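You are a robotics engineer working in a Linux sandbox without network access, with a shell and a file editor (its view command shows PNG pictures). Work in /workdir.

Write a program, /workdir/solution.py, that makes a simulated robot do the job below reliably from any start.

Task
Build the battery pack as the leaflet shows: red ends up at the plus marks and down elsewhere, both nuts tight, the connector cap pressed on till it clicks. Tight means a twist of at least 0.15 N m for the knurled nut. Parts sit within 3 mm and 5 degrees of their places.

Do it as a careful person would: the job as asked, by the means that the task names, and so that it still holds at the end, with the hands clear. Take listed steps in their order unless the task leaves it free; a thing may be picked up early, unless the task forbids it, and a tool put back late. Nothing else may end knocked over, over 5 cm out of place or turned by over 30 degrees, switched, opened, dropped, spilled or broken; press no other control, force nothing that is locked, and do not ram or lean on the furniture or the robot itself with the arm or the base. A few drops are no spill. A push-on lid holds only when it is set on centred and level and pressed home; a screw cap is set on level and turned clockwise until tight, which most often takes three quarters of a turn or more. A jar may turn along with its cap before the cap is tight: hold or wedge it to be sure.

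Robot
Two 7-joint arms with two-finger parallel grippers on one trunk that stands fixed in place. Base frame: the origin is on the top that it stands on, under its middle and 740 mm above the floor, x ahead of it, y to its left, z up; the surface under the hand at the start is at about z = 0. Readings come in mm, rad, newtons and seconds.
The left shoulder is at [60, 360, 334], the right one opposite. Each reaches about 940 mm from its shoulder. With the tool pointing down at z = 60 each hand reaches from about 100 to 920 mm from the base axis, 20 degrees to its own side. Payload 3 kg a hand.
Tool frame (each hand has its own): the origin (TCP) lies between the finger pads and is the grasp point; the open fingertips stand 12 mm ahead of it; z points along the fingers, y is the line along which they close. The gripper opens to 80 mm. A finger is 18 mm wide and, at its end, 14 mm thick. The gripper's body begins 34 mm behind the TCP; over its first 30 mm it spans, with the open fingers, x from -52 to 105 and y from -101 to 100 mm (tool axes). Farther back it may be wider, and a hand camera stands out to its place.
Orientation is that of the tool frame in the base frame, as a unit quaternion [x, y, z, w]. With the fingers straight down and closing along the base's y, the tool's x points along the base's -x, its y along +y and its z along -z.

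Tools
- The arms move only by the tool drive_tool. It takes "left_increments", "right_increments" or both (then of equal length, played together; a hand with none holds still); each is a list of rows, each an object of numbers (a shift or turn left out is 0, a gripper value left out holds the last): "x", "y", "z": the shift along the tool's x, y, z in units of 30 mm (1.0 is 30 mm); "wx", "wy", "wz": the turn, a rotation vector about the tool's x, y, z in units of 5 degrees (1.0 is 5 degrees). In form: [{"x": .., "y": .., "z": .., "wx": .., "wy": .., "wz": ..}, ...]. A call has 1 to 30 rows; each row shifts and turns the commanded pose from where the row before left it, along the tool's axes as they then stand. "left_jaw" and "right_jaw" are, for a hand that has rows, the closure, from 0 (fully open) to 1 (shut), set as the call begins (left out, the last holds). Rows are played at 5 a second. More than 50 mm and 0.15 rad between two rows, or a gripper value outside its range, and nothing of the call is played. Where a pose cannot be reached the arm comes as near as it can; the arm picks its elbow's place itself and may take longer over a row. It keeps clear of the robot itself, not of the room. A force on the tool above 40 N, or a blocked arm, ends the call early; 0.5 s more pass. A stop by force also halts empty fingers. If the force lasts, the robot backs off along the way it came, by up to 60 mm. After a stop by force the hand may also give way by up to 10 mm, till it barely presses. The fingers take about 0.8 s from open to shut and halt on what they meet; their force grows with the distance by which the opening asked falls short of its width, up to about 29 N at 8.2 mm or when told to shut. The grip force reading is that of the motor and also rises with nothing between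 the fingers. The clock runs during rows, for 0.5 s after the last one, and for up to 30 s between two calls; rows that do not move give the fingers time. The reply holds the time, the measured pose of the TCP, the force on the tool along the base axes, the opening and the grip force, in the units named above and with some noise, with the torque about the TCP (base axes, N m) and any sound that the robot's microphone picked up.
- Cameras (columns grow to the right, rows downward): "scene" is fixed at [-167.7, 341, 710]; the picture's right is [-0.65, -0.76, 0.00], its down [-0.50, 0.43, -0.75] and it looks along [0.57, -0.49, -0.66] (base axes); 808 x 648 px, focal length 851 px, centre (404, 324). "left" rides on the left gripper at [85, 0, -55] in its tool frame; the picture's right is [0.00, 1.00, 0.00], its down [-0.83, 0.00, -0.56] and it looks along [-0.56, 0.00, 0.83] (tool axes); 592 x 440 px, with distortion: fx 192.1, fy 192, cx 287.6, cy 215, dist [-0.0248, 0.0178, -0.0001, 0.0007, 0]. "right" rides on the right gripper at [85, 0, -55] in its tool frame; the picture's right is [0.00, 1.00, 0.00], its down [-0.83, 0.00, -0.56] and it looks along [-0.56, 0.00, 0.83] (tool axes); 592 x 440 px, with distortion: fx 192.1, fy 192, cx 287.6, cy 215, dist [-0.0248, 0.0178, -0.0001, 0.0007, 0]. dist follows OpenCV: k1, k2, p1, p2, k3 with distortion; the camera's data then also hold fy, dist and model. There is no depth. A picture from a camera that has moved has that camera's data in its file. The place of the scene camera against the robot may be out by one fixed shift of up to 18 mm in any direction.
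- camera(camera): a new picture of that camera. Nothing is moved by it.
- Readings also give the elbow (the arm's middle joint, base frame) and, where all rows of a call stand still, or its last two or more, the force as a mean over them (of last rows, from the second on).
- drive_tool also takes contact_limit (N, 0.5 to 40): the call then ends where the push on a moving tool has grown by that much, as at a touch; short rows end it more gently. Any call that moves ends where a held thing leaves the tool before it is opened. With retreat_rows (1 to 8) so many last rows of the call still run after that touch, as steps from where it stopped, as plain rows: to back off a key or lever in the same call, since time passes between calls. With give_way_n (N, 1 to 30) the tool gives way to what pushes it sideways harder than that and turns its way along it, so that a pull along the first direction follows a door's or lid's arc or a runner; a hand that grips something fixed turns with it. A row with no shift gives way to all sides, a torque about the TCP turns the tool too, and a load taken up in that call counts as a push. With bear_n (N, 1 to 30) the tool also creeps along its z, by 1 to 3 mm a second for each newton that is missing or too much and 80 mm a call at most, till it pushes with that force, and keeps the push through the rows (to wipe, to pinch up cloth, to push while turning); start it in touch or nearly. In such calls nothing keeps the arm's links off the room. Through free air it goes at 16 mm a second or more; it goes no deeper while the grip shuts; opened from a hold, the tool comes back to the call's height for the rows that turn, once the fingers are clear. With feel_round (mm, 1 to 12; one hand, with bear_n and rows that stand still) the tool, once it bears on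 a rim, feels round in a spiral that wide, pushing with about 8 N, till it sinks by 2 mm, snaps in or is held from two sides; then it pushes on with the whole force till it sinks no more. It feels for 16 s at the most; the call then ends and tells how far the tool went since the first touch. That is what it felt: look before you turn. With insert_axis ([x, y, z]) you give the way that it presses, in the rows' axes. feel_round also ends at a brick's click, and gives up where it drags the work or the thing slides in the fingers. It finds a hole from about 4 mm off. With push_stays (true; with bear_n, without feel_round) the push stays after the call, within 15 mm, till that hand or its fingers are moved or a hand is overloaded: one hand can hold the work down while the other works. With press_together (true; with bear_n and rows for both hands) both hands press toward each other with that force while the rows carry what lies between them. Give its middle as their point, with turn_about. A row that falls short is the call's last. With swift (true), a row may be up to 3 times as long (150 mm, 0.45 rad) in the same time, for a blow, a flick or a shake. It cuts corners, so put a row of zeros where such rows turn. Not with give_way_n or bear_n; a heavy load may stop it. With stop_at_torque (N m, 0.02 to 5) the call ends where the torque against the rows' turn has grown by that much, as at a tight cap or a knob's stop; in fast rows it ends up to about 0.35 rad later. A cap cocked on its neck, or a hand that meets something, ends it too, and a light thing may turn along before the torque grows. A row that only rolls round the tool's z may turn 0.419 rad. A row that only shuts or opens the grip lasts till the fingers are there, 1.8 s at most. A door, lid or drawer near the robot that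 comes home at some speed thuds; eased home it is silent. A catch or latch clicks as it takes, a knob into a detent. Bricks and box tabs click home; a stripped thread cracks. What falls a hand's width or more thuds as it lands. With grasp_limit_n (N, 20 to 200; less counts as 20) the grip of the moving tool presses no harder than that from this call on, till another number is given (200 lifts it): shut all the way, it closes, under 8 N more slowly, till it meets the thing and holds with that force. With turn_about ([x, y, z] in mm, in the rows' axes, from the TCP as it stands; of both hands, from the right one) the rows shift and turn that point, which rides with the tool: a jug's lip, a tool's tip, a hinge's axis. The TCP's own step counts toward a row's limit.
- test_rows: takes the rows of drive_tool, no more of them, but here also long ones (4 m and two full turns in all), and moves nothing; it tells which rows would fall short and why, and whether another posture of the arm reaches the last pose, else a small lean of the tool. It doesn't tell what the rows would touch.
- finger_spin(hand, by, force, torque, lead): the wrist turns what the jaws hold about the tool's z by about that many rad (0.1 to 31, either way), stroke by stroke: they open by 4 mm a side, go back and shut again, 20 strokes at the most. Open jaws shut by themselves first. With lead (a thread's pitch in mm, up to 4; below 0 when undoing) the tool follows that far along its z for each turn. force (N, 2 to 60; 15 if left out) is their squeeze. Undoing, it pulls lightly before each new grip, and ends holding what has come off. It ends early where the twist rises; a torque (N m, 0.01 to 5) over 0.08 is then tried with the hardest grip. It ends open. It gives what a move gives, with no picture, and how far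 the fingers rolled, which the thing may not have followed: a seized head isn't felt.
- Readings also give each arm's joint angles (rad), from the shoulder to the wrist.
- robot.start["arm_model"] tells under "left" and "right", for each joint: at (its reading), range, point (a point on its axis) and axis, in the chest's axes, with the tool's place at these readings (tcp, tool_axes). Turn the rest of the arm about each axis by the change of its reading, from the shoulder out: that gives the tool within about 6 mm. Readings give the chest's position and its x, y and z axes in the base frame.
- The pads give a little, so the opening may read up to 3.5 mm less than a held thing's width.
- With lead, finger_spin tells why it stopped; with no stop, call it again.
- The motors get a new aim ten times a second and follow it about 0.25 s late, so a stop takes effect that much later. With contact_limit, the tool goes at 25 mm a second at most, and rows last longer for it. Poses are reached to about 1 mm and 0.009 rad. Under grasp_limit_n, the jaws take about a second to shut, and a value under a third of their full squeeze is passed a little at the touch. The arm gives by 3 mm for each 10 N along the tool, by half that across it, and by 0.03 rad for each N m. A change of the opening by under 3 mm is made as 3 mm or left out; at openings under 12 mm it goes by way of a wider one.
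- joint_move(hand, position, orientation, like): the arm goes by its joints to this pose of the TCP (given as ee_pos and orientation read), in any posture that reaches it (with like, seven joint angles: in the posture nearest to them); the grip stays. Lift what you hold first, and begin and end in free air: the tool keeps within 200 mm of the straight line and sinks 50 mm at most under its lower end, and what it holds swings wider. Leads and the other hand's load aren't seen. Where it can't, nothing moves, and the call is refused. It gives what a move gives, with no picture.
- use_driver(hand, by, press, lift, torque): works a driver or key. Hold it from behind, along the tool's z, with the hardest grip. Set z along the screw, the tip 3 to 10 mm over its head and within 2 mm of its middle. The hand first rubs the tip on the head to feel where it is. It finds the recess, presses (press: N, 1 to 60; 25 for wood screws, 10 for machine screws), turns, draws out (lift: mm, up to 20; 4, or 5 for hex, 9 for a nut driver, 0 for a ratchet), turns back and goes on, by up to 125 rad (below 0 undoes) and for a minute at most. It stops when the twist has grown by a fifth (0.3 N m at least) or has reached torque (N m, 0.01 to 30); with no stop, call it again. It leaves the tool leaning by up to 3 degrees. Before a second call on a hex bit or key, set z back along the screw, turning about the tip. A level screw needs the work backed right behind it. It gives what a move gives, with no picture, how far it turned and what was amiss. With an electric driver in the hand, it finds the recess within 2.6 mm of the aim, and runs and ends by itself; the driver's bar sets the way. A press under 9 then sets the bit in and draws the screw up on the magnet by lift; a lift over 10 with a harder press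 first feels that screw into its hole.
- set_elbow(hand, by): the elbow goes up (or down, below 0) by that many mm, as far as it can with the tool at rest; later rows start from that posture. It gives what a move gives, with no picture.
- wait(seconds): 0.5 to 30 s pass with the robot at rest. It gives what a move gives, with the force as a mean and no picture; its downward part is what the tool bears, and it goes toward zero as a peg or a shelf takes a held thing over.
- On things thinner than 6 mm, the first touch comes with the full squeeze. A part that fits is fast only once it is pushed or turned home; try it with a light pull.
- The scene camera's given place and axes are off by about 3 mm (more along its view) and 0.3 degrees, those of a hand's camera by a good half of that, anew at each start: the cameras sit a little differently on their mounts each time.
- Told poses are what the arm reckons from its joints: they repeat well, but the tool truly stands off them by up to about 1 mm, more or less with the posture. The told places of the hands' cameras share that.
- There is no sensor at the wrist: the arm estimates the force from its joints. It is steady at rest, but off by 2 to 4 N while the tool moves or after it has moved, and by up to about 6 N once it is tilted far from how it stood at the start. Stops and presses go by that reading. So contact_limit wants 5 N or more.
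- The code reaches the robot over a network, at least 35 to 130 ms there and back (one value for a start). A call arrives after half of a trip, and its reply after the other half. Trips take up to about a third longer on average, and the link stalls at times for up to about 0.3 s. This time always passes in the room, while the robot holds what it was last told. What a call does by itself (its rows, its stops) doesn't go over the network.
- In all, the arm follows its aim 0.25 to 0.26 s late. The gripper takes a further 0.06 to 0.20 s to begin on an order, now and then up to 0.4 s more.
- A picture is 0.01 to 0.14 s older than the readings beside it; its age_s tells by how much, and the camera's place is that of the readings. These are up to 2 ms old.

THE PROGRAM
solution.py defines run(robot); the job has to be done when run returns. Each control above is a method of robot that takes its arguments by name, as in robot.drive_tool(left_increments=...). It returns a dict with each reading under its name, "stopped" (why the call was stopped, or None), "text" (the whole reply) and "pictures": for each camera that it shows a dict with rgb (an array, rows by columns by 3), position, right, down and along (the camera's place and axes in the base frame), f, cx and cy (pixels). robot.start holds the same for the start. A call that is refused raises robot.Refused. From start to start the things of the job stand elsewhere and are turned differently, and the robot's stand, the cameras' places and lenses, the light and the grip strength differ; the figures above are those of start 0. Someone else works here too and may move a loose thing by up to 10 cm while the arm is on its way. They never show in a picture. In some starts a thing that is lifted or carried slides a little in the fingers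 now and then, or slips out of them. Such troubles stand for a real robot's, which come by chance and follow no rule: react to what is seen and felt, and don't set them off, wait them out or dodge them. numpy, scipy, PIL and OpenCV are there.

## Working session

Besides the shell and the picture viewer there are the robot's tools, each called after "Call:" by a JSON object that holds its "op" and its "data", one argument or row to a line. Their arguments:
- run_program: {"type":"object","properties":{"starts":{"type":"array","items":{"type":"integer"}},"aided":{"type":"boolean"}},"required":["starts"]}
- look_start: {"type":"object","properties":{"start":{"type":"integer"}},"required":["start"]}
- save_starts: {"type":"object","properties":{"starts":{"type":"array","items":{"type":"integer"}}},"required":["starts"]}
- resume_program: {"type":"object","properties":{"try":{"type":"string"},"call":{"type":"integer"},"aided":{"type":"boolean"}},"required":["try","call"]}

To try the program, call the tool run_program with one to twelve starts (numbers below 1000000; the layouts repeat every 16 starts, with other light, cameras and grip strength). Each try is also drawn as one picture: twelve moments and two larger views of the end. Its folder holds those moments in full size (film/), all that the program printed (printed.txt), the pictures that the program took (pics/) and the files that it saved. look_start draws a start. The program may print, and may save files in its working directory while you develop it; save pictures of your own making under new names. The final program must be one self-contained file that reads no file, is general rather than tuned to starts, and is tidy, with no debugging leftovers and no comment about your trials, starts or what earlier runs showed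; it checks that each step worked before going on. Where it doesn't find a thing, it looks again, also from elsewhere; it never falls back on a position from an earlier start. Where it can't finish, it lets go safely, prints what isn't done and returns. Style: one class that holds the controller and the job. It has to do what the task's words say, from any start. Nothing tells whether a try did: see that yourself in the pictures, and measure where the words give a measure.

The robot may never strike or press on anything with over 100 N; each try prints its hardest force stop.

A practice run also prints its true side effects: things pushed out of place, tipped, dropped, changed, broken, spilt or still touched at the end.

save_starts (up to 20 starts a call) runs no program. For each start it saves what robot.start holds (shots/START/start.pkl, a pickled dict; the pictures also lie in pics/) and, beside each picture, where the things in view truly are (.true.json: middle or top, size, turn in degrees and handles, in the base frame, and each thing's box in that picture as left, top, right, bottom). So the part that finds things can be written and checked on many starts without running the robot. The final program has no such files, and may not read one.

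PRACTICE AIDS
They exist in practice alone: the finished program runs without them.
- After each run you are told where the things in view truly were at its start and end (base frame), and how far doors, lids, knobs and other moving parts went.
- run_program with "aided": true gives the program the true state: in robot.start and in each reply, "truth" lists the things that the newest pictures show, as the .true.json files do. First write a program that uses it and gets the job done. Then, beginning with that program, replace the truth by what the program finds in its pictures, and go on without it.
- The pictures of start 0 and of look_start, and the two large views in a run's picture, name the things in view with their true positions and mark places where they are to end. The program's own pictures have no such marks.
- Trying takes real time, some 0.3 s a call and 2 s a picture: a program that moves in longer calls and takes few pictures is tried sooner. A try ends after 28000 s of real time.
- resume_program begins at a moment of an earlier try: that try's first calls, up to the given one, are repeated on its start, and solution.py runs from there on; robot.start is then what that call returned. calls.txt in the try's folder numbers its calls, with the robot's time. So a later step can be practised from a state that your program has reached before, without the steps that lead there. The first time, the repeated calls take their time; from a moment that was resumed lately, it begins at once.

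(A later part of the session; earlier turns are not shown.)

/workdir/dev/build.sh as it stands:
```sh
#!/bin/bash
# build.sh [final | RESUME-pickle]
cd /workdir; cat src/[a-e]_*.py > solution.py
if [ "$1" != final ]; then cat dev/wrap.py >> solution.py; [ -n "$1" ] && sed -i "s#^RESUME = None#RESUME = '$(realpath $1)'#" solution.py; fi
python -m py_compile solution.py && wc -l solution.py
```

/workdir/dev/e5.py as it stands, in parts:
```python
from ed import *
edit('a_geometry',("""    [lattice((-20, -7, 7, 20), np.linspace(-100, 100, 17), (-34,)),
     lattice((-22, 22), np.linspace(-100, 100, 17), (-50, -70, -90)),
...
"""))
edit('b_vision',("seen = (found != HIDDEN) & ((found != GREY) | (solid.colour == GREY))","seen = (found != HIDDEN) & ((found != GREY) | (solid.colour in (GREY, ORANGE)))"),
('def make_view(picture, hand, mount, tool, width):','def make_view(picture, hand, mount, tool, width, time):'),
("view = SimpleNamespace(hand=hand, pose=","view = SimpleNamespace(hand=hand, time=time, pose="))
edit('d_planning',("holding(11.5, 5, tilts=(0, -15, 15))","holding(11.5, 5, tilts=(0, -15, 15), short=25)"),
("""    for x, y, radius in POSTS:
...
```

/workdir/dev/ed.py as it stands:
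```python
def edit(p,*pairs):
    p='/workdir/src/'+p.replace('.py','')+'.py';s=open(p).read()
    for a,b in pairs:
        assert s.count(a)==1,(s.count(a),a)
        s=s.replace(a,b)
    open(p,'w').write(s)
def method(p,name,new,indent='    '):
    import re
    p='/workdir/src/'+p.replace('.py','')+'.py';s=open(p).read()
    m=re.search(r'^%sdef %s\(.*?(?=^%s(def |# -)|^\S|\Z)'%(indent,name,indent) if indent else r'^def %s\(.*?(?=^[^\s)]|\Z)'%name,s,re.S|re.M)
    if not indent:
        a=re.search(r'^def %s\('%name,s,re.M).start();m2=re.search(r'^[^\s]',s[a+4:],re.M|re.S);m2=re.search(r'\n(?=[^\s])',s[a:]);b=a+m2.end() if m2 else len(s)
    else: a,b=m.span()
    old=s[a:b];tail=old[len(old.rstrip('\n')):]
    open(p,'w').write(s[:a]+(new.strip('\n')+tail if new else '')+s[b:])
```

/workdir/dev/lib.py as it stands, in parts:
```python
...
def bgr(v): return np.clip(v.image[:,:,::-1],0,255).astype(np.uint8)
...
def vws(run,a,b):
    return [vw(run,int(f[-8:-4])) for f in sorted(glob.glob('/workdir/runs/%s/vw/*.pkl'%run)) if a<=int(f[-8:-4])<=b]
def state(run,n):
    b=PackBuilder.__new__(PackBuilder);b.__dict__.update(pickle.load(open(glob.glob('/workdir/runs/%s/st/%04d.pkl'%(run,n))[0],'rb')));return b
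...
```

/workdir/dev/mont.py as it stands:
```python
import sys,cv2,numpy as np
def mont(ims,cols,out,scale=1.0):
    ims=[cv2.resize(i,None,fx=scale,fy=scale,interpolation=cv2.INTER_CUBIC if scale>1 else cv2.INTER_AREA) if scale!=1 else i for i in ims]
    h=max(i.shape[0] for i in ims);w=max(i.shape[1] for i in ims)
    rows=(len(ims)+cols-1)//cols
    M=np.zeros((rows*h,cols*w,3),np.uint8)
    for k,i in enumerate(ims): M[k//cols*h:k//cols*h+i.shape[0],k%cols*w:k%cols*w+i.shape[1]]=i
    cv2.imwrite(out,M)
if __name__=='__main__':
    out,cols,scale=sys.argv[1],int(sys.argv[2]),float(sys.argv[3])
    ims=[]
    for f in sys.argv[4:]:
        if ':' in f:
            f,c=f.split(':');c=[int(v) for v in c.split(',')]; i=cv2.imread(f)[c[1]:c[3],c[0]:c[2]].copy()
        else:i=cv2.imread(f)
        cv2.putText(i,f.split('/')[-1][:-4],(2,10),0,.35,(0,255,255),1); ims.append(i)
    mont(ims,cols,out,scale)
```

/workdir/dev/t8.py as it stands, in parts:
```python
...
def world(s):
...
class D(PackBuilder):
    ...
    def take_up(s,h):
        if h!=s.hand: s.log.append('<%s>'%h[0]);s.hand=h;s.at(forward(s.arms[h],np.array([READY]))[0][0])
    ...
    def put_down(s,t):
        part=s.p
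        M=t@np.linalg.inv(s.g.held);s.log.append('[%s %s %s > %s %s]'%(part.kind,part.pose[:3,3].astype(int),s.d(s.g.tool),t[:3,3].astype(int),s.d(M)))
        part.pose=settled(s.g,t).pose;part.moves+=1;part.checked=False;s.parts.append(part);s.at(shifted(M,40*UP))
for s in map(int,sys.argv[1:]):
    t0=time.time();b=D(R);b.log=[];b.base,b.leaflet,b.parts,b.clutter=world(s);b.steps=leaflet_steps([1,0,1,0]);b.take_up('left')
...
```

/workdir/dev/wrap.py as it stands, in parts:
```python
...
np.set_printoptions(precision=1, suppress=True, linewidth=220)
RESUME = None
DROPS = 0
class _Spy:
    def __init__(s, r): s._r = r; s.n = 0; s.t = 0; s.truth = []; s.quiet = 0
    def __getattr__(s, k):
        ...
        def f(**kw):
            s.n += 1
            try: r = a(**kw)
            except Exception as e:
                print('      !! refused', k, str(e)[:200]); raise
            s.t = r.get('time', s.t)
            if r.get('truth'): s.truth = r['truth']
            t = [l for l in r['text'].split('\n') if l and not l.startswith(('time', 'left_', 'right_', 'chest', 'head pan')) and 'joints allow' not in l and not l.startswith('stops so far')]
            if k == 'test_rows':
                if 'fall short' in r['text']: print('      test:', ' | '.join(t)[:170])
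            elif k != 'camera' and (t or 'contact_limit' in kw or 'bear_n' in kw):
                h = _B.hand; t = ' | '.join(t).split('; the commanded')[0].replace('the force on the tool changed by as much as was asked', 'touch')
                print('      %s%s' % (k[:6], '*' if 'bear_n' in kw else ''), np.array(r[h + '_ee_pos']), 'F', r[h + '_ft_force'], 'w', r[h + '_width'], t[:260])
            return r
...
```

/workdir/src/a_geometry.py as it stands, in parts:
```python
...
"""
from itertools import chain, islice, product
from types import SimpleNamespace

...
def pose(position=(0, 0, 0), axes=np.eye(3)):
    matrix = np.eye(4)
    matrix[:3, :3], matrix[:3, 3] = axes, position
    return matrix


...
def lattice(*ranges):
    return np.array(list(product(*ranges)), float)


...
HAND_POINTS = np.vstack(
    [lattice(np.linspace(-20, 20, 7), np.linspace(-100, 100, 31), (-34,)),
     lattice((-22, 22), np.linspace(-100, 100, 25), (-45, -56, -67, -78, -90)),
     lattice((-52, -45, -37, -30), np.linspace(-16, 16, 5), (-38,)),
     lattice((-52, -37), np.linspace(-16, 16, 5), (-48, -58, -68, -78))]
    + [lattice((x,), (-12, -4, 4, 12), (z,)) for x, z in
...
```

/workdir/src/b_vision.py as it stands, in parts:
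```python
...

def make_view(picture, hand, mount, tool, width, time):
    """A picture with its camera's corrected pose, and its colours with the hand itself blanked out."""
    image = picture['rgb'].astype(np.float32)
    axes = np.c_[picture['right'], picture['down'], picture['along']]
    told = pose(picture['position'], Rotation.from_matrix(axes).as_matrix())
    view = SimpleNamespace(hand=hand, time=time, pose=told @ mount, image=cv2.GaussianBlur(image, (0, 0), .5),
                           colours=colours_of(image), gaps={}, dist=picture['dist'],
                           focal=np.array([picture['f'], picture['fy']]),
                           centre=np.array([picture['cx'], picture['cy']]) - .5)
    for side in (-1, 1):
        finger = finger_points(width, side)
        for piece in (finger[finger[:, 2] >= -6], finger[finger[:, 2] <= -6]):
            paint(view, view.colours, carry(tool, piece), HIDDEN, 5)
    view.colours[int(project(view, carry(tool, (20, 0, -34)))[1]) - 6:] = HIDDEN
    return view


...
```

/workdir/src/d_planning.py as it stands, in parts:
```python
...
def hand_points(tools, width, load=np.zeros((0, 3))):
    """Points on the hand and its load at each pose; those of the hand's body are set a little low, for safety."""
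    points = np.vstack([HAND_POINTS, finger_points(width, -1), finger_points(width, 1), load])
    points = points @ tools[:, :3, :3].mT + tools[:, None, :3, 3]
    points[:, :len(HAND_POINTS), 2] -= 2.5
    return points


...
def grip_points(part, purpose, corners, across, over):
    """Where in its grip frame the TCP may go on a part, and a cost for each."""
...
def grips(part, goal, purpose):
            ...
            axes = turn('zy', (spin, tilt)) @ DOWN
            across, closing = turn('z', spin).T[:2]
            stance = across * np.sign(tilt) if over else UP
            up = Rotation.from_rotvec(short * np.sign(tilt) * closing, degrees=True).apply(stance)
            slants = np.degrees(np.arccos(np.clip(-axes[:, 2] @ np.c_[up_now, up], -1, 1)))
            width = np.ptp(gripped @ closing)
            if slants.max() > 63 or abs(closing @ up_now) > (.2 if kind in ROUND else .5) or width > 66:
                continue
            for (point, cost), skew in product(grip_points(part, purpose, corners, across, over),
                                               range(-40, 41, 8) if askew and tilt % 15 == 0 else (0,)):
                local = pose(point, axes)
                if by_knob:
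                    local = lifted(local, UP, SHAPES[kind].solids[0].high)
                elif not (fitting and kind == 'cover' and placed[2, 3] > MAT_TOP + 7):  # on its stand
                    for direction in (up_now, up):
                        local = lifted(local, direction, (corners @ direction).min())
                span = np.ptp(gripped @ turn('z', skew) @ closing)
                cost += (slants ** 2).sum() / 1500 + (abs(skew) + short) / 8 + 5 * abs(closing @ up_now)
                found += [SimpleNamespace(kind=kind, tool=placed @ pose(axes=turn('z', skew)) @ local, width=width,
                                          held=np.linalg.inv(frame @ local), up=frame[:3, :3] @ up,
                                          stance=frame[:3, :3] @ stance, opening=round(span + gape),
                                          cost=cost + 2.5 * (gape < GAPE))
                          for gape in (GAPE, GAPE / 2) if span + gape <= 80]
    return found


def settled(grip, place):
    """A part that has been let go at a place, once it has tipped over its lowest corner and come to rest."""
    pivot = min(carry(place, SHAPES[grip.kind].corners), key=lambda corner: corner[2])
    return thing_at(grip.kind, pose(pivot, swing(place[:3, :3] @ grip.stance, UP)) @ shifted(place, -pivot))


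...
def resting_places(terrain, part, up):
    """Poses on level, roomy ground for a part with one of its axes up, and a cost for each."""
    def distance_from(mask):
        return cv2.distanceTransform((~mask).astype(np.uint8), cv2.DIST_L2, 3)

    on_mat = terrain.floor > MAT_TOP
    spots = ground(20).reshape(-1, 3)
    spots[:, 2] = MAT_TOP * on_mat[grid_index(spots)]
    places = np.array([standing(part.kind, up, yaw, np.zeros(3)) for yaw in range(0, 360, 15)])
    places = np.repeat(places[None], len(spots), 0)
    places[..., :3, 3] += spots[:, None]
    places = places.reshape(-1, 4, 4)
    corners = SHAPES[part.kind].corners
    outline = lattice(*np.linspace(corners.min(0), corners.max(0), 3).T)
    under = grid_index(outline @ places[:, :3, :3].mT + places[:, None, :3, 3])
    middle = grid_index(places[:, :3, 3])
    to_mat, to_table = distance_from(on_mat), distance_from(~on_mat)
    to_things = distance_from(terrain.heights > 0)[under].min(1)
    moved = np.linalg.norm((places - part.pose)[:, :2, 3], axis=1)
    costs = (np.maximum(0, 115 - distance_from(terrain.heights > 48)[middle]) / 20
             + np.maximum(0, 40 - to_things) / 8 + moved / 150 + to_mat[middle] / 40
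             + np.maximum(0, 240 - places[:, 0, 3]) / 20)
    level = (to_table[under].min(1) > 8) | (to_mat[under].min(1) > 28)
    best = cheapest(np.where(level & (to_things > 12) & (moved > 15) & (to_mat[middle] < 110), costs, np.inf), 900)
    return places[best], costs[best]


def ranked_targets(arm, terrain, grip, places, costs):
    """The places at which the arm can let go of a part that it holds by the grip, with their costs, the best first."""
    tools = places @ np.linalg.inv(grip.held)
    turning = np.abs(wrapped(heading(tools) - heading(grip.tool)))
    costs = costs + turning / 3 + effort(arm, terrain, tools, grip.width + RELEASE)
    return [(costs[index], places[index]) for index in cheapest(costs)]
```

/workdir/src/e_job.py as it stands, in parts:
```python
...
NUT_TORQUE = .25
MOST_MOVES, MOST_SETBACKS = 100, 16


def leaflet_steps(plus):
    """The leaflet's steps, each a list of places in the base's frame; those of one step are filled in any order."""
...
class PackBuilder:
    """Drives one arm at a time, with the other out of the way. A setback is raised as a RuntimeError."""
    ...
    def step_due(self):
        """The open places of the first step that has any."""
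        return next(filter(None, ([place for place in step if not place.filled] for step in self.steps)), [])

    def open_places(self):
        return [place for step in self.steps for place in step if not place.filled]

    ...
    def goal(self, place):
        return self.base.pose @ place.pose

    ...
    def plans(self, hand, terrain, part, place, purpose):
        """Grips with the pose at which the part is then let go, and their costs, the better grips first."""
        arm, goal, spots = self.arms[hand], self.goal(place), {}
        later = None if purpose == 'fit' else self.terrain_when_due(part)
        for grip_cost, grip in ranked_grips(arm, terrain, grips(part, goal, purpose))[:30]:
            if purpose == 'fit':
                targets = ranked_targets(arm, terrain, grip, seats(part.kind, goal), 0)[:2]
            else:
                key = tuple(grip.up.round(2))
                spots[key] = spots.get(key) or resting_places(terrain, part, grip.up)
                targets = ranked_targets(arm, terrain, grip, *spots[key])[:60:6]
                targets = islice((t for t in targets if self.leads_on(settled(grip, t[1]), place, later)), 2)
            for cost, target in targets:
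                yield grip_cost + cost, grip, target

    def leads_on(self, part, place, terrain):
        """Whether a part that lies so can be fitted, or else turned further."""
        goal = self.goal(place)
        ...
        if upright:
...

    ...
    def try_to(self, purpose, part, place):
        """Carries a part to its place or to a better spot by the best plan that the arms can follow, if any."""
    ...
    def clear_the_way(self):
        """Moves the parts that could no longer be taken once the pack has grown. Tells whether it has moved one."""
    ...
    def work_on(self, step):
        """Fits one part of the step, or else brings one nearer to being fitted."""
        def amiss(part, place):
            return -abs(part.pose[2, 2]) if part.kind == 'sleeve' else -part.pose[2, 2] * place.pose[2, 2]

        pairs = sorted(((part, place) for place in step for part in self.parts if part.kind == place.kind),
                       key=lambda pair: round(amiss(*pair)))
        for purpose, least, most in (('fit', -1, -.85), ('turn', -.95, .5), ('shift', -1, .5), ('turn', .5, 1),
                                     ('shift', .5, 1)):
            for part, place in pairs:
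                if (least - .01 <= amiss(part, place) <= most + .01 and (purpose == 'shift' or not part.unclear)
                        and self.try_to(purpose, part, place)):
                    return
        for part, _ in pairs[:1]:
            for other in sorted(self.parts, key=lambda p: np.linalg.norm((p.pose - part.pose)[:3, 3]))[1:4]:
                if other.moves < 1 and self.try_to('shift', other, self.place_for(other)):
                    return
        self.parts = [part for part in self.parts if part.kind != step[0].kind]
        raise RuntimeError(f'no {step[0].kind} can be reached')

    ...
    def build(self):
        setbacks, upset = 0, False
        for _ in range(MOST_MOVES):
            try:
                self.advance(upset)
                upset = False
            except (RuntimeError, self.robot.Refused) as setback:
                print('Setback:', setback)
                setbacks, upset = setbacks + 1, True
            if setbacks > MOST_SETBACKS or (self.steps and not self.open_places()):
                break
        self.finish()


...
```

```bash
cd /workdir; grep -nE "^\[|^Setback" runs/025_start15/log.txt | grep -v -E "confirm|fit_in|withdraw|take_up" | cut -c1-150 | tail -70
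```

```text
297:[645 1313s cpu5222 left] pick sleeve[ 259.6 -239.2   20.2] up[ 1.  0. -0.] grip([ 259.6 -239.2   27.3] -45/0 w12 o24 c0.0) 
301:[654 1356s cpu5222 left] put_down [ 260.  -220.    20.2]
307:[664 1366s cpu5613 left] pick sleeve[ 259.4 -220.2   20.2] up[ 1.  0. -0.] grip([ 259.4 -220.2   27.3] 135/0 w12 o24 c0.0) 
311:[674 1414s cpu5613 left] put_down [ 260.  -240.    20.2]
317:[684 1425s cpu5961 left] pick sleeve[ 260.6 -240.4   20.2] up[1. 0. 0.] grip([ 260.6 -240.4   27.3] -44/0 w12 o24 c0.0) 
321:[697 1477s cpu5961 left] put_down [ 260.  -220.    20.2]
327:[708 1488s cpu6312 left] pick sleeve[ 259.6 -220.5   20.2] up[ 1.  0. -0.] grip([ 259.6 -220.5   27.3] 134/0 w12 o24 c0.0) 
331:[720 1538s cpu6313 left] put_down [ 260.  -240.    20.2]
337:[732 1552s cpu6657 left] pick sleeve[ 259.2 -240.8   20.2] up[1. 0. 0.] grip([ 259.2 -240.8   27.3] -45/0 w12 o24 c0.0) 
341:[741 1599s cpu6657 left] put_down [ 260.  -220.    20.2]
347:[752 1611s cpu7024 left] pick sleeve[ 259.9 -219.6   20.2] up[ 1.  0. -0.] grip([ 259.9 -219.6   27.3] -45/0 w12 o24 c0.0) 
351:[766 1658s cpu7024 left] put_down [ 260.  -240.    20.2]
357:[776 1670s cpu7375 left] pick sleeve[ 259.7 -239.6   20.2] up[ 1.  0. -0.] grip([ 259.7 -239.6   27.3] -44/0 w12 o24 c0.0) 
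361:[785 1712s cpu7375 left] put_down [ 260.  -220.    20.2]
367:[795 1723s cpu7752 left] pick sleeve[ 259.3 -219.7   20.2] up[ 1.  0. -0.] grip([ 259.3 -219.7   27.3] 134/0 w12 o24 c0.0) 
371:[809 1775s cpu7752 left] put_down [ 260.  -240.    20.2]
377:[822 1790s cpu8112 left] pick sleeve[ 260.  -240.9   20.3] up[1. 0. 0.] grip([ 260.  -240.9   27.3] -44/0 w12 o24 c0.0) 
381:[834 1840s cpu8113 left] put_down [ 260.  -220.    20.2]
387:[844 1851s cpu8493 left] pick sleeve[ 259.5 -219.3   20.2] up[ 1.  0. -0.] grip([ 259.5 -219.3   27.3] 134/0 w12 o24 c0.0) 
391:[856 1902s cpu8493 left] put_down [ 260.  -240.    20.2]
397:[866 1912s cpu8885 left] pick sleeve[ 259.8 -241.1   20.3] up[1. 0. 0.] grip([ 259.8 -241.1   27.3] -43/0 w12 o24 c0.0) 
401:[877 1961s cpu8885 left] put_down [ 260.  -220.    20.2]
407:[887 1973s cpu9238 left] pick sleeve[ 259.  -219.7   20.2] up[ 1.  0. -0.] grip([ 259.  -219.7   27.3] 137/0 w12 o24 c0.0) 
411:[896 2020s cpu9238 left] put_down [ 260.  -240.    20.2]
417:[906 2030s cpu9561 left] pick sleeve[ 259.2 -240.6   20.2] up[1. 0. 0.] grip([ 259.2 -240.6   27.3] -44/0 w12 o24 c0.0) 
421:[917 2079s cpu9561 left] put_down [ 260.  -220.    20.2]
427:[927 2091s cpu9917 left] pick sleeve[ 260.1 -219.2   20.2] up[ 1.  0. -0.] grip([ 260.1 -219.2   27.3] 135/0 w12 o24 c0.0) 
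431:[937 2139s cpu9917 left] put_down [ 260.  -240.    20.2]
437:[947 2150s cpu10358 left] pick sleeve[ 260.1 -240.8   20.3] up[1. 0. 0.] grip([ 260.1 -240.8   27.3] -44/0 w12 o24 c0.0) 
441:[956 2197s cpu10358 left] put_down [ 260.  -220.    20.2]
447:[967 2209s cpu10807 left] pick sleeve[ 259.9 -219.5   20.2] up[ 1.  0. -0.] grip([ 259.9 -219.5   27.3] 135/0 w12 o24 c0.0) 
451:[977 2257s cpu10807 left] put_down [ 260.  -240.    20.2]
457:[987 2269s cpu11261 left] pick sleeve[ 260.3 -240.8   20.2] up[1. 0. 0.] grip([ 260.3 -240.8   27.3] -44/0 w12 o24 c0.0) 
461:[996 2316s cpu11261 left] put_down [ 260.  -220.    20.2]
467:[1006 2327s cpu11732 left] pick sleeve[ 259.6 -219.4   20.2] up[ 1.  0. -0.] grip([ 259.6 -219.4   27.3] -45/0 w12 o24 c0.0) 
471:[1016 2371s cpu11733 left] put_down [ 260.  -240.    20.2]
477:[1028 2384s cpu12188 left] pick sleeve[ 260.2 -240.    20.2] up[ 1.  0. -0.] grip([ 260.2 -240.    27.3] -44/0 w12 o24 c0.0) 
481:[1037 2427s cpu12188 left] put_down [ 260.  -220.    20.2]
487:[1047 2438s cpu12654 left] pick sleeve[ 259.2 -219.6   20.2] up[ 1.  0. -0.] grip([ 259.2 -219.6   27.3] -45/0 w12 o24 c0.0) 
491:[1056 2481s cpu12655 left] put_down [ 260.  -240.    20.2]
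497:[1066 2492s cpu13124 left] pick sleeve[ 259.5 -239.9   20.2] up[ 1.  0. -0.] grip([ 259.5 -239.9   27.3] -45/0 w12 o24 c0.0) 
501:[1077 2536s cpu13125 left] put_down [ 260.  -220.    20.2]
507:[1087 2547s cpu13596 left] pick sleeve[ 260.4 -219.6   20.2] up[ 1.  0. -0.] grip([ 260.4 -219.6   27.3] 134/0 w12 o24 c0.0) 
511:[1097 2596s cpu13596 left] put_down [ 260.  -240.    20.2]
517:[1107 2606s cpu14067 left] pick sleeve[ 259.8 -240.1   20.3] up[1. 0. 0.] grip([ 259.8 -240.1   27.3] -44/0 w12 o24 c0.0) 
521:[1116 2654s cpu14067 left] put_down [ 260.  -220.    20.2]
527:[1126 2665s cpu14541 left] pick sleeve[ 259.9 -219.8   20.2] up[ 1.  0. -0.] grip([ 259.9 -219.8   27.3] 135/0 w12 o24 c0.0) 
531:[1139 2716s cpu14542 left] put_down [ 260.  -240.    20.2]
537:[1149 2727s cpu15015 left] pick sleeve[ 258.5 -243.5   20.3] up[1. 0. 0.] grip([ 258.5 -243.5   27.3] 134/0 w12 o24 c0.0) 
541:[1162 2774s cpu15015 left] put_down [ 260.  -220.    20.2]
547:[1172 2786s cpu15497 left] pick sleeve[ 259.4 -219.5   20.3] up[1. 0. 0.] grip([ 259.4 -219.5   27.3] 135/0 w12 o24 c0.0) 
551:[1182 2829s cpu15498 left] put_down [ 260.  -240.    20.2]
557:[1192 2840s cpu15983 left] pick sleeve[ 259.8 -240.2   20.2] up[1. 0. 0.] grip([ 259.8 -240.2   27.3] -44/0 w12 o24 c0.0) 
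561:[1202 2888s cpu15983 left] put_down [ 260.  -220.    20.2]
567:[1212 2900s cpu16467 left] pick sleeve[ 260.6 -219.    20.2] up[ 1.  0. -0.] grip([ 260.6 -219.    27.3] 134/0 w12 o24 c0.0) 
571:[1222 2948s cpu16467 left] put_down [ 260.  -240.    20.2]
577:[1233 2960s cpu16924 left] pick sleeve[ 260.8 -240.8   20.2] up[1. 0. 0.] grip([ 260.8 -240.8   27.3] -44/0 w12 o24 c0.0) 
581:[1244 3009s cpu16925 left] put_down [ 260.  -220.    20.2]
587:[1256 3022s cpu17388 left] pick sleeve[ 260.1 -219.6   20.2] up[ 1.  0. -0.] grip([ 260.1 -219.6   27.3] -45/0 w12 o24 c0.0) 
591:[1265 3065s cpu17388 left] put_down [ 260.  -240.    20.2]
597:[1276 3077s cpu17828 left] pick sleeve[ 259.8 -239.6   20.2] up[ 1.  0. -0.] grip([ 259.8 -239.6   27.3] -44/0 w12 o24 c0.0) 
601:[1287 3121s cpu17828 left] put_down [ 260.  -220.    20.2]
607:[1297 3132s cpu18253 left] pick sleeve[ 260.2 -219.8   20.2] up[ 1.  0. -0.] grip([ 260.2 -219.8   27.3] 135/0 w12 o24 c0.0) 
611:[1311 3184s cpu18253 left] put_down [ 260.  -240.    20.2]
617:[1321 3195s cpu18703 left] pick sleeve[ 260.1 -240.3   20.3] up[1. 0. 0.] grip([ 260.1 -240.3   27.3] -44/0 w12 o24 c0.0) 
621:[1331 3244s cpu18704 left] put_down [ 260.  -220.    20.2]
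627:[1341 3255s cpu19153 left] pick sleeve[ 259.9 -220.1   20.2] up[ 1.  0. -0.] grip([ 259.9 -220.1   27.3] 134/0 w12 o24 c0.0) 
631:[1352 3304s cpu19154 left] put_down [ 260.  -240.    20.2]
637:[1362 3315s cpu19616 left] pick sleeve[ 260.  -240.2   20.3] up[1. 0. 0.] grip([ 260.  -240.2   27.3] -44/0 w12 o24 c0.0) 
641:[1371 3362s cpu19616 left] put_down [ 260.  -220.    20.2]
```

```bash
cd /workdir; for r in runs/02[24]_start*; do echo $r $(grep -oE "^\[[0-9]+ [0-9]+s cpu[0-9]+" $r/log.txt | tail -1); done; grep -nE "^\[|^Setback" runs/025_start8/log.txt | grep -v -E "confirm|fit_in|withdraw|take_up" | cut -c1-170 | sed -n 1,60p; grep -n "pick cell\[ *50" runs/022_start8/log.txt
```

```text
runs/022_start0 [994 1576s cpu209
runs/022_start2 [1027 1636s cpu228
runs/022_start7 [607 1095s cpu101
runs/022_start8 [802 1132s cpu165
runs/024_start10 [825 1425s cpu186
runs/024_start12 [584 1090s cpu115
runs/024_start13 [868 1486s cpu207
runs/024_start6 [807 1292s cpu145
1:[0 0s cpu1 None] begin
2:[8 10s cpu2 right] look_at_base 
5:[31 44s cpu3 left] look_at_base 
6:[50 69s cpu5 left] survey 
9:[75 86s cpu70 left] inspect cell[500.2 -92.7  28.1] up[ 0.8 -0.   0.7]
11:[81 125s cpu73 left] inspect cap[ 189.3 -116.5   10.5] up[0. 1. 0.]
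13:[90 143s cpu77 left] inspect nut[179.1  62.5   7. ] up[-0.  0. -1.]
15:[96 155s cpu80 left] inspect nut[274.7  -2.6  21. ] up[ 0. -0.  1.]
36:[104 167s cpu92 left] pick cell[ 443.6 -173.6   46.5] up[ 0. -0.  1.] grip([ 443.6 -173.6   81. ] -38/0 w18 o30 c0.0) 
48:[132 212s cpu93 left] pick cell[362.  132.4  46.5] up[0. 0. 1.] grip([362.  132.4  81. ] 57/0 w18 o30 c0.0) 
60:[157 244s cpu94 left] pick cell[361.9  86.5  46.5] up[ 0. -0. -1.] grip([361.9  86.5  81. ] 53/0 w18 o30 c0.0) 
73:[184 279s cpu95 left] pick cell[423.9  86.3  46.5] up[ 0.  0. -1.] grip([423.9  86.3  81. ] -76/0 w18 o30 c0.0) 
86:[216 322s cpu96 right] pick cell[216.9 176.   46.5] up[0. 0. 1.] grip([216.9 176.   81. ] -110/0 w18 o30 c0.0) 
98:[242 359s cpu98 right] pick cell[362.  178.3  46.5] up[-0.  0. -1.] grip([362.  178.3  81. ] 68/0 w18 o30 c0.0) 
110:[264 384s cpu99 right] pick cell[423.9 132.4  46.5] up[-0.  0. -1.] grip([423.9 132.4  81. ] 79/0 w18 o30 c0.0) 
122:[289 412s cpu103 right] pick cell[500.1 -92.6  28. ] up[ 0.8 -0.1  0.7] grip([495.5 -92.6  33.4] 0/-15 w18 o30 c0.6) 
123:[289 412s cpu103 right] inspect cell[500.1 -92.6  28. ] up[ 0.8 -0.1  0.7]
126:[297 426s cpu109 right] pick cell[500.1 -92.5  27.7] up[ 0.8 -0.   0.6] grip([495.7 -92.5  33.1] 0/-14 w18 o30 c0.6) 
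130:[311 451s cpu109 right] put_down [ 460. -400.    9.]
132:Setback: the cell has slipped out of the fingers
133:[313 452s cpu109 right] recover
137:[329 472s cpu112 right] examine cell[11.5 11.5 11.5]  0.45
139:[329 472s cpu114 right] survey 
142:[354 496s cpu130 right] inspect cell[515.6 -91.9  32.8] up[ 0.5 -0.1  0.9]
156:[363 525s cpu136 right] pick collar[ 427.6 -267.4   24. ] up[-0. -0.  1.] grip([ 427.6 -267.4   29.3] 92/15 w52 o64 c0.3) 
160:[374 548s cpu137 right] put_down [ 480. -400.   10.]
162:Setback: the collar has slipped out of the fingers
163:[376 550s cpu137 right] recover
165:[379 554s cpu137 right] survey 
181:[413 615s cpu299 left] pick cover[ 343.9 -271.7   25. ] up[-0. -0.  1.] grip([ 343.9 -271.7   35.3] -90/0 w52 o64 c0.0) 
185:[426 633s cpu299 left] put_down [ 300. -260.   17.]
190:[435 644s cpu300 left] inspect cover[ 299.8 -262.7   17. ] up[-0.  0.  1.]
193:[443 657s cpu477 left] pick collar[ 455.6 -336.6   24. ] up[-0.  0.  1.] grip([ 455.6 -336.6   28. ] -113/-5 w52 o64 c0.0) 
197:[453 702s cpu478 left] put_down [ 420. -260.   24.]
203:[466 717s cpu633 left] pick nut[274.7  -2.5  21. ] up[-0.  0.  1.] grip([274.7  -2.5  28. ] 6/-4 w19 o31 c0.0) 
207:[479 766s cpu633 left] put_down [240. -60.  21.]
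212:Setback: no cell can be reached
213:[488 778s cpu784 left] recover
217:[505 835s cpu788 left] examine cell[11.5 11.5 11.5]  0.45
219:[505 835s cpu789 left] survey 
222:[530 859s cpu806 left] inspect cell[528.2 -83.9   9. ] up[ 1.  0. -0.]
235:Setback: no cell can be reached
236:[536 883s cpu965 left] recover
240:[553 939s cpu969 left] examine cell[11.5 11.5 11.5]  0.45
242:[553 939s cpu970 left] survey 
245:[578 964s cpu988 left] inspect cell[516.4 -91.6  32. ] up[ 0.6 -0.1  0.8]
259:Setback: no cell can be reached
260:[585 993s cpu1131 left] recover
264:[602 1048s cpu1134 left] examine cell[11.5 11.5 11.5]  0.45
266:[602 1048s cpu1135 left] survey 
269:[627 1072s cpu1150 left] inspect cell[515.4 -92.3  32.8] up[-0.5 -0.   0.9]
282:Setback: no cell can be reached
283:[633 1095s cpu1310 left] recover
287:[650 1151s cpu1313 left] examine cell[11.5 11.5 11.5]  0.45
289:[650 1151s cpu1314 left] survey 
302:[675 1175s cpu1342 left] survey 
305:[700 1220s cpu1355 left] inspect cell[526.3 -84.8   9. ] up[ 1. -0. -0.]
318:Setback: no cell can be reached
319:[706 1240s cpu1503 left] recover
323:[723 1296s cpu1506 left] examine cell[11.5 11.5 11.5]  0.45
```

```bash
cd /workdir; sed -n 122,160p runs/025_start8/log.txt | cut -c1-200; ls runs/025_start8/st | tr '\n' ' '; cat dev/t23.py; cd dev; cat > t29.py <<'E'
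from lib import *
V=vws('025_start8',354,362)+vws('025_start8',289,311)
mont([bgr(v)[:330,100:500] for v in V][:6],3,'/workdir/v/a.png') if False else None
ims=[bgr(v)[:330,100:500] for v in V][:6]
while len(ims)%3: ims.append(ims[0]*0)
cv2.imwrite('/workdir/v/a.png',np.vstack([np.hstack(ims[i:i+3]) for i in range(0,len(ims),3)]))
E
OMP_NUM_THREADS=1 python t29.py
```

```text
[289 412s cpu103 right] pick cell[500.1 -92.6  28. ] up[ 0.8 -0.1  0.7] grip([495.5 -92.6  33.4] 0/-15 w18 o30 c0.6) 
[289 412s cpu103 right] inspect cell[500.1 -92.6  28. ] up[ 0.8 -0.1  0.7]
      cell[500.1 -92.5  27.7] up[ 0.8 -0.   0.6] TUMBLED s0.58
[295 426s cpu108 right] take_up right
[297 426s cpu109 right] pick cell[500.1 -92.5  27.7] up[ 0.8 -0.   0.6] grip([495.7 -92.5  33.1] 0/-14 w18 o30 c0.6) 
      drive_ [495.7 -89.5  55.2] F [-0.3, -0.3, 0.2] w 30.5 
    pick.refit cell e0.72 c0.84 s0.64 d[ 0.2  0.2 -1.   0.   0.  -0. ] true-est [ 0.6 -0.7  0.3]
      drive_ [495.6 -92.4  32.5] F [-1.0, 0.5, 0.1] w 30.5 
[311 451s cpu109 right] put_down [ 460. -400.    9.]
      drive_ [ 492.2 -121.2  154. ] F [-0.3, 0.7, 0.2] w 0.0 stopped in row 4 (right hand): the held thing left the tool
Setback: the cell has slipped out of the fingers
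[313 452s cpu109 right] recover
[313 452s cpu109 right] withdraw
    find_base_again.refit base e0.64 c0.90 s0.59 d[ 0.3 -0.1  0.   0.  -0.  -0.2]
    find_base_again.refit base e0.64 c0.90 s0.59 d[ 0.3 -0.1  0.   0.  -0.  -0.2]
[329 472s cpu112 right] examine cell[11.5 11.5 11.5]  0.45
    near_place cell s0.29 e0.36 d[ -9.4   0.5   7.3   0.4 -15.    0.1] true-est [-13.7  -0.4  -7.1]
[329 472s cpu114 right] survey 
    find_base_again.refit base e0.61 c0.88 s0.56 d[ 0.1  0.1  0.   0.  -0.  -0. ]
    find_base_again.refit base e0.61 c0.91 s0.57 d[-0. -0.  0.  0. -0.  0.]
[354 496s cpu130 right] inspect cell[515.6 -91.9  32.8] up[ 0.5 -0.1  0.9]
      cell[515.4 -92.   32.7] up[-0.5 -0.   0.9] TUMBLED s0.66
      bridge[ 254.6 -180.7   21.5] up[-0. -0.  1.] rest s0.58
      bridge[ 237.9 -379.1    7.5] up[ 0. -0.  1.] rest s0.40
      sleeve[ 293.8 -112.5   28.3] up[-0.  0.  1.] rest s0.75
      sleeve[198.9 222.7  14.3] up[ 0. -0.  1.] rest s0.68
      cap[ 189.1 -116.5   10.5] up[-0.  1.  0.] rest s0.67
      cover[ 343.9 -271.7   25. ] up[-0. -0.  1.] rest s0.60
      collar[ 427.6 -267.4   24. ] up[-0. -0.  1.] rest s0.49
      nut[179.1  62.6   7. ] up[ 0.  0. -1.] rest s0.63
      nut[274.7  -2.5  21. ] up[-0.  0.  1.] rest s0.60
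      cell[515.4 -92.   32.7] up[-0.5 -0.   0.9] TUMBLED s0.66
      base [340.6 -69.6  40.3   0.   -0.  -90.1] missing {} clutter 14864
[361 525s cpu136 right] take_up right
[363 525s cpu136 right] pick collar[ 427.6 -267.4   24. ] up[-0. -0.  1.] grip([ 427.6 -267.4   29.3] 92/15 w52 o64 c0.3) 
      drive_ [ 427.8 -267.1   51.5] F [-1.1, 0.2, -0.7] w 64.0 
    pick.refit collar e0.70 c0.97 s0.69 d[ 2.6  0.4  0.  -0.  -0.  -2.4] true-est [-0.2 -1.  -0. ]
      drive_ [ 429.8 -267.2   28.9] F [-1.7, -0.2, 0.1] w 64.0 
[374 548s cpu137 right] put_down [ 480. -400.   10.]
0102.pkl 0130.pkl 0155.pkl 0182.pkl 0207.pkl 0240.pkl 0262.pkl 0287.pkl 0295.pkl 0361.pkl 0404.pkl 0441.pkl 0464.pkl 0488.pkl 0536.pkl 0585.pkl 0633.pkl 0706.pkl 0754.pkl 0802.pkl 0850.pkl 0924.pkl 0972.pkl 1020.pkl 1068.pkl 1116.pkl 1190.pkl 1238.pkl import cv2,glob,sys,numpy as np
fs=[f for p in sys.argv[1:] for f in sorted(glob.glob(p))]
ims=[cv2.imread(f) for f in fs]
while len(ims)%5: ims.append(0*ims[0])
cv2.imwrite('/workdir/v/a.png',np.vstack([np.hstack(ims[i:i+5]) for i in range(0,len(ims),5)]))
```

View /workdir/v/a.png

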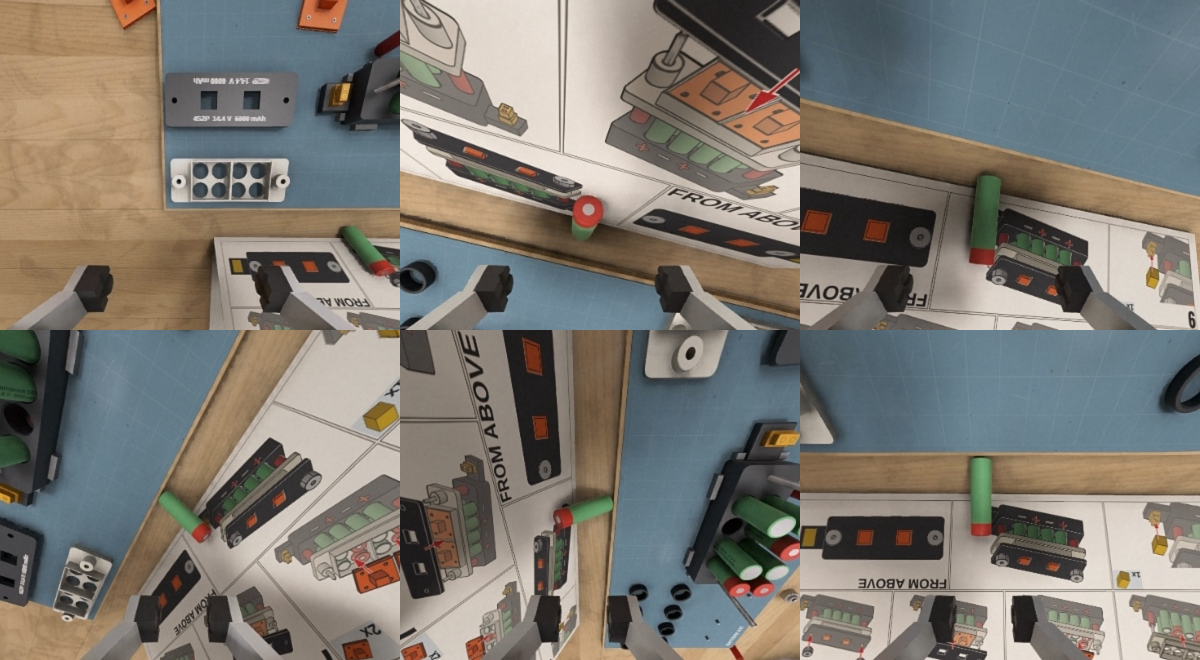

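```bash
cd /workdir/dev; cat > e6.py <<'E'
from ed import *
edit('a_geometry',("from itertools import chain, islice, product\n","import time\nfrom itertools import chain, islice, product\n"))
edit('b_vision',('def make_view(picture, hand, mount, tool, width, time):','def make_view(picture, hand, mount, tool, width, moment):'),
("hand=hand, time=time, pose=","hand=hand, time=moment, pose="))
edit('d_planning',
("""    points[:, :len(HAND_POINTS), 2] -= 2.5
""","""    points[:, :len(HAND_POINTS), 2] -= np.minimum(2.5, np.linalg.norm(HAND_POINTS[:, :2], axis=1) / 12)
"""),
("""    outline = lattice(*np.linspace(corners.min(0), corners.max(0), 3).T)
""","""    outline = lattice(*(np.linspace(low, high, 2 + int((high - low) / 15))
                        for low, high in zip(corners.min(0), corners.max(0))))
"""),
("""            for (point, cost), skew in product(grip_points(part, purpose, corners, across, over),
                                               range(-40, 41, 8) if askew and tilt % 15 == 0 else (0,)):
                local = pose(point, axes)
""","""            for (point, cost), skew, back in product(grip_points(part, purpose, corners, across, over),
                                                     range(-40, 41, 8) if askew and tilt % 15 == 0 else (0,),
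                                                     (0,) if fitting or part.resting else (0, 4, 8)):
                local = pose(point - back * axes[:, 2], axes)
"""),
("cost += (slants ** 2).sum() / 1500 + (abs(skew) + short) / 8 + 5 * abs(closing @ up_now)",
 "cost += (slants ** 2).sum() / 1500 + (abs(skew) + short) / 8 + back / 4 + 5 * abs(closing @ up_now)"))
E
python e6.py; cat > t30.py <<'E'
# dry run from saved states:  t30.py RUN:N ...
exec(open('t8.py').read().split('for s in map')[0])
for a in sys.argv[1:]:
    run,n=a.split(':');s=state(run,int(n));t0=time.time();b=D(R);b.log=[]
    b.base,b.leaflet,b.parts,b.clutter,b.steps=s.base,s.leaflet,s.parts,s.clutter,s.steps;b.take_up('left');dry(b,a)
E
python - <<'E'
s=open('/workdir/dev/t8.py').read()
s=s.split('for s in map')[0]+'''cnt=[0,0]
_lo=PackBuilder.leads_on
def lo(s,*a):
    r=_lo(s,*a);cnt[not r]+=1;return r
D.leads_on=lo
_tt=PackBuilder.try_to
def tt(s,*a):
    cnt[:]=0,0;t=time.process_time();r=_tt(s,*a)
    if cnt[1]>3 or time.process_time()-t>8: s.log.append('{%s %s %s no%d %.0fs}'%(a[0],a[1].kind,r,cnt[1],time.process_time()-t))
    return r
D.try_to=tt
def dry(b,name):
    t0=time.time()
    try:
        for k in range(45):
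            if not b.step_due() or time.time()-t0>150:break
            if not b.clear_the_way(): b.work_on(b.step_due())
    except RuntimeError as e: b.log.append('FAIL %s'%e)
    print(name,'%.0fs'%(time.time()-t0),'LEFT %d'%len(b.open_places()) if b.step_due() else 'OK',' '.join(b.log),flush=True)
for s in map(int,sys.argv[1:]):
    b=D(R);b.log=[];b.base,b.leaflet,b.parts,b.clutter=world(s);b.steps=leaflet_steps([1,0,1,0]);b.take_up('left');dry(b,s)
'''
s=s.replace("part.pose=settled(s.g,t).pose;","part.pose=settled(s.g,t).pose;part.resting=True;")
open('/workdir/dev/t8.py','w').write(s)
E
export OMP_NUM_THREADS=1; (timeout 500 python t30.py 025_start8:361 025_start13:102 > o1.txt 2>&1 &) ; ls ../runs/025_start13/st ../runs/025_start15/st ../runs/025_start0/st | grep -E "^0[01]" | tr '\n' ' '; timeout 400 python t8.py 0 15; cat o1.txt
```

```text
0100.pkl 0145.pkl 0173.pkl 0111.pkl 0138.pkl 0161.pkl 0187.pkl 0099.pkl 0126.pkl 0151.pkl 0178.pkl 0 38s OK <l> [bridge [ 197 -370    7] 165/-30 > [ 260 -280   21] -90/-30] cel cel cel cel cel cel cel [cell [514 140   9] 177/9 > [440 260   8] 15/9] <r> [cell [440 260   8] 15/-30 > [320 260  32] 0/60] cel <l> sle sle col bri [bridge [248 -74  21] 152/15 > [ 260 -240   21] 105/14] bri cov nut [nut [195  85   9] 0/-19 > [240 100  22] 165/54] nut <r> [cap [ 175 -173    7] 80/45 > [ 400 -280   22] 135/-29] [cap [ 401 -281   20] 135/39 > [ 400 -260   22] 135/-34] cap(-45/29>-89/30)
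15 20s OK <l> cel cel cel cel cel cel cel cel sle [sleeve [193  98   6] 179/39 > [240 180  29] -150/-41] <r> sle col bri <l> bri cov nut [nut [279 -43  21] -158/40 > [ 420 -240   21] -135/40] nut cap(-140/40>-90/40)
025_start8:361 23s OK <l> [cell [515 -91  32] 4/-25 > [ 260 -260   46] -100/-55] cel sle sle col bri bri cov [nut [274  -2  21] -173/29 > [ 420 -240   21] -158/30] nut [nut [179  62   7] -81/40 > [ 260 -260   25] 111/-35] <r> [nut [ 261 -262   23] 111/39 > [ 400 -280   22] 111/-35] <l> nut <r> [cap [ 189 -116   10] 170/39 > [ 400 -280   23] 165/-34] cap(74/29>-90/30)
Traceback (most recent call last):
  File "/workdir/dev/t30.py", line 4, in <module>
    run,n=a.split(':');s=state(run,int(n));t0=time.time();b=D(R);b.log=[]
                         ~~~~~^^^^^^^^^^^^
  File "/workdir/dev/lib.py", line 32, in state
    b=PackBuilder.__new__(PackBuilder);b.__dict__.update(pickle.load(open(glob.glob('/workdir/runs/%s/st/%04d.pkl'%(run,n))[0],'rb')));return b
                                                                          ~~~~~~~~~~~~~~~~~~~~~~~~~~~~~~~~~~~~~~~~~~~~~~~~~^^^
IndexError: list index out of range
```

```bash
cd /workdir/dev; cat > e7.py <<'E'
from ed import *
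edit('e_job',
("MOST_MOVES, MOST_SETBACKS = 100, 16\n","MOST_MOVES, MOST_SETBACKS, MOST_COMPUTING_SECONDS = 90, 16, 1200\n"),
("""        arm, goal, spots = self.arms[hand], self.goal(place), {}
""","""        arm, goal, spots, dead_ends = self.arms[hand], self.goal(place), {}, 0
"""),
("""                targets = ranked_targets(arm, terrain, grip, *spots[key])[:60:6]
                targets = islice((t for t in targets if self.leads_on(settled(grip, t[1]), place, later)), 2)
            for cost, target in targets:
                yield grip_cost + cost, grip, target
""","""                tried = ranked_targets(arm, terrain, grip, *spots[key])[:60:6]
                targets = list(islice((t for t in tried if self.leads_on(settled(grip, t[1]), place, later)), 2))
                dead_ends += 0 if targets else len(tried)
            for cost, target in targets:
                yield grip_cost + cost, grip, target
            if dead_ends > 40:
                return
"""),
("""                if (least - .01 <= amiss(part, place) <= most + .01 and (purpose == 'shift' or not part.unclear)
                        and self.try_to(purpose, part, place)):
""","""                allowed = part.moves < 5 if purpose == 'shift' else not part.unclear
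                if allowed and least - .01 <= amiss(part, place) <= most + .01 and self.try_to(purpose, part, place):
"""),
("        setbacks, upset = 0, False\n","        setbacks, upset, deadline = 0, False, time.process_time() + MOST_COMPUTING_SECONDS\n"),
("            if setbacks > MOST_SETBACKS or (self.steps and not self.open_places()):\n",
 "            if setbacks > MOST_SETBACKS or time.process_time() > deadline or (self.steps and not self.open_places()):\n"))
E
python e7.py; export OMP_NUM_THREADS=1; (timeout 560 python t8.py 1 2 3 4 5 6 7 8 > o1.txt 2>&1 &) ; timeout 560 python t8.py 9 10 11 12 13 14; timeout 200 python t30.py 025_start13:100 025_start15:111; cat o1.txt
```

```text
9 29s OK <l> cel cel cel cel cel cel cel cel sle sle col bri bri cov [nut [275 -17  21] 163/24 > [ 420 -240   21] 165/25] nut [nut [181 100   7] 90/-29 > [240 140  25] 15/45] [nut [242 140  23] -165/55 > [ 260 -260   21] 119/-35] nut cap(-140/40>-90/40)
10 35s OK <l> cel cel cel cel cel <r> cel cel cel sle [sleeve [191  -6   6] -1/14 > [240 100  20] 104/15] <l> [sleeve [240 100  20] -75/45 > [320 160  28] -134/-45] sle [collar [ 421 -112   23] -92/4 > [ 420 -220   24] -90/5] col bri bri cov <r> nut [nut [263 -15  20] 128/20 > [ 420 -240   21] 130/19] nut [cap [193 -99   7] 15/15 > [ 420 -240   20] 14/14] [cap [ 420 -240   20] 105/39 > [ 420 -260   22] 89/-34] cap(89/29>-89/30)
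11 18s OK <l> [nut [212  -4  21] 101/-14 > [ 340 -340    7] 165/-14] <r> cel cel cel cel cel cel cel cel sle sle col bri <l> bri cov nut nut cap(-140/40>-90/40)
12 22s OK <l> <r> cel cel cel cel cel cel cel cel sle sle col bri <l> bri cov [nut [201  95   9] 179/39 > [ 260 -200   22] 104/-35] nut [nut [284  68  21] -175/14 > [ 280 -200   21] 179/15] nut cap(-140/40>-90/40)
13 23s OK <l> cel cel cel cel cel cel cel [cell [169 159   9] 179/44 > [240 140  46] 180/-45] <r> cel sle <l> sle col bri [bridge [ 201 -334   18] 169/-28 > [ 260 -300   29] -90/-30] bri cov nut [nut [267 -37  21] 140/19 > [ 280 -260   21] 120/19] nut cap(-140/40>-90/40)
14 16s OK <l> cel cel cel cel cel cel cel cel sle sle col bri [bridge [ 196 -295   17] -134/-26 > [ 260 -260   21] 89/-40] bri cov <r> nut nut <l> cap(-140/40>-90/40)
1 19s OK <l> cel cel cel cel cel cel cel cel <r> sle sle col <l> bri bri cov nut [nut [283 -15  20] -172/34 > [ 420 -280   21] -172/35] nut cap(-103/29>-89/30)
2 50s OK <l> [cap [147 -52   7] -5/29 > [400   0  20] 0/30] cel <r> cel cel cel cel cel cel [cell [451 -83  22] 0/-12 > [360 140  22] 57/15] [cell [360 140  22] -122/-30 > [380 160  46] -152/60] cel sle [sleeve [347 273   6] -94/-24 > [320 300  15] -14/57] sle col <l> bri [bridge [ 189 -306   18] -133/-16 > [220 180  21] -120/-35] bri [cover [ 293 -222   24] -90/10 > [ 300 -360    3] 180/10] cov <r> nut [nut [214  19  20] 167/25 > [240 180  21] 17/25] nut [cap [400   0  20] 180/5 > [360 140  20] 180/5] [cap [360 140  20] 0/0 > [380 160  20] 0/0] [cap [380 160  20] 0/-19 > [240 200  22] 89/54] cap(89/29>89/30)
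3 20s OK <l> [bridge [267 -51  21] -119/0 > [ 260 -260   21] -90/0] [bridge [ 218 -357   19] 169/-5 > [ 280 -420    7] -149/-30] <r> cel cel cel cel cel cel cel cel sle <l> sle col bri bri cov nut nut cap(-140/40>-90/40)
4 31s OK <l> cel cel cel cel cel cel cel [cell [501   5  23] 0/-12 > [400 220   8] 4/15] {shift cell True no4 4s} [cell [400 220   8] -175/-29 > [440 200  32] -160/59] cel sle sle [collar [ 410 -179   24] -92/10 > [ 420 -260   24] -90/10] col bri <r> bri <l> cov nut nut [cap [ 236 -138   21] -3/0 > [ 280 -320   21] 0/0] cap(89/29>-90/30)
5 16s OK <l> cel cel cel cel cel cel cel cel sle sle col bri [bridge [ 194 -301   15] -180/-15 > [ 260 -260   21] 89/-39] bri cov nut nut cap(-140/40>-90/40)
Traceback (most recent call last):
  File "/workdir/dev/t30.py", line 4, in <module>
    run,n=a.split(':');s=state(run,int(n));t0=time.time();b=D(R);b.log=[]
                         ~~~~~^^^^^^^^^^^^
  File "/workdir/dev/lib.py", line 32, in state
    b=PackBuilder.__new__(PackBuilder);b.__dict__.update(pickle.load(open(glob.glob('/workdir/runs/%s/st/%04d.pkl'%(run,n))[0],'rb')));return b
                                                                          ~~~~~~~~~~~~~~~~~~~~~~~~~~~~~~~~~~~~~~~~~~~~~~~~~^^^
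IndexError: list index out of range
```

```bash
cd /workdir/dev; sleep 45; tail -3 o1.txt; python - <<'E'
s=open('wrap.py').read()
s=s.replace("            s.n += 1\n","            s.n += 1\n            if time.time() - _T0 > 2700: raise TimeoutError('dev wall clock')\n")
s=s.replace("RESUME = None\n","RESUME = None\n_T0 = time.time()\n")
open('wrap.py','w').write(s)
E
cd ..; dev/build.sh
```

```text
4 31s OK <l> cel cel cel cel cel cel cel [cell [501   5  23] 0/-12 > [400 220   8] 4/15] {shift cell True no4 4s} [cell [400 220   8] -175/-29 > [440 200  32] -160/59] cel sle sle [collar [ 410 -179   24] -92/10 > [ 420 -260   24] -90/10] col bri <r> bri <l> cov nut nut [cap [ 236 -138   21] -3/0 > [ 280 -320   21] 0/0] cap(89/29>-90/30)
5 16s OK <l> cel cel cel cel cel cel cel cel sle sle col bri [bridge [ 194 -301   15] -180/-15 > [ 260 -260   21] 89/-39] bri cov nut nut cap(-140/40>-90/40)
6 47s OK <l> [collar [ 443 -202   23] -84/4 > [ 420 -240   24] -90/5] cel cel cel cel cel cel [cell [178  66   8] 178/15 > [ 260 -280   22] -90/15] [cell [ 260 -280   22] 89/-30 > [ 260 -300   46] 44/60] cel [cell [502  54   9] 0/0 > [520 140   8] -74/0] {shift cell True no10 4s} [cell [520 140   8] 15/0 > [520 120   8] -14/0] [cell [520 120   8] 75/-29 > [360 260  32] 75/59] <r> cel sle sle col <l> bri [bridge [ 189 -259   14] -175/-20 > [ 260 -260   21] 90/-39] bri cov nut nut cap(161/29>-89/29)
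1911 solution.py
```

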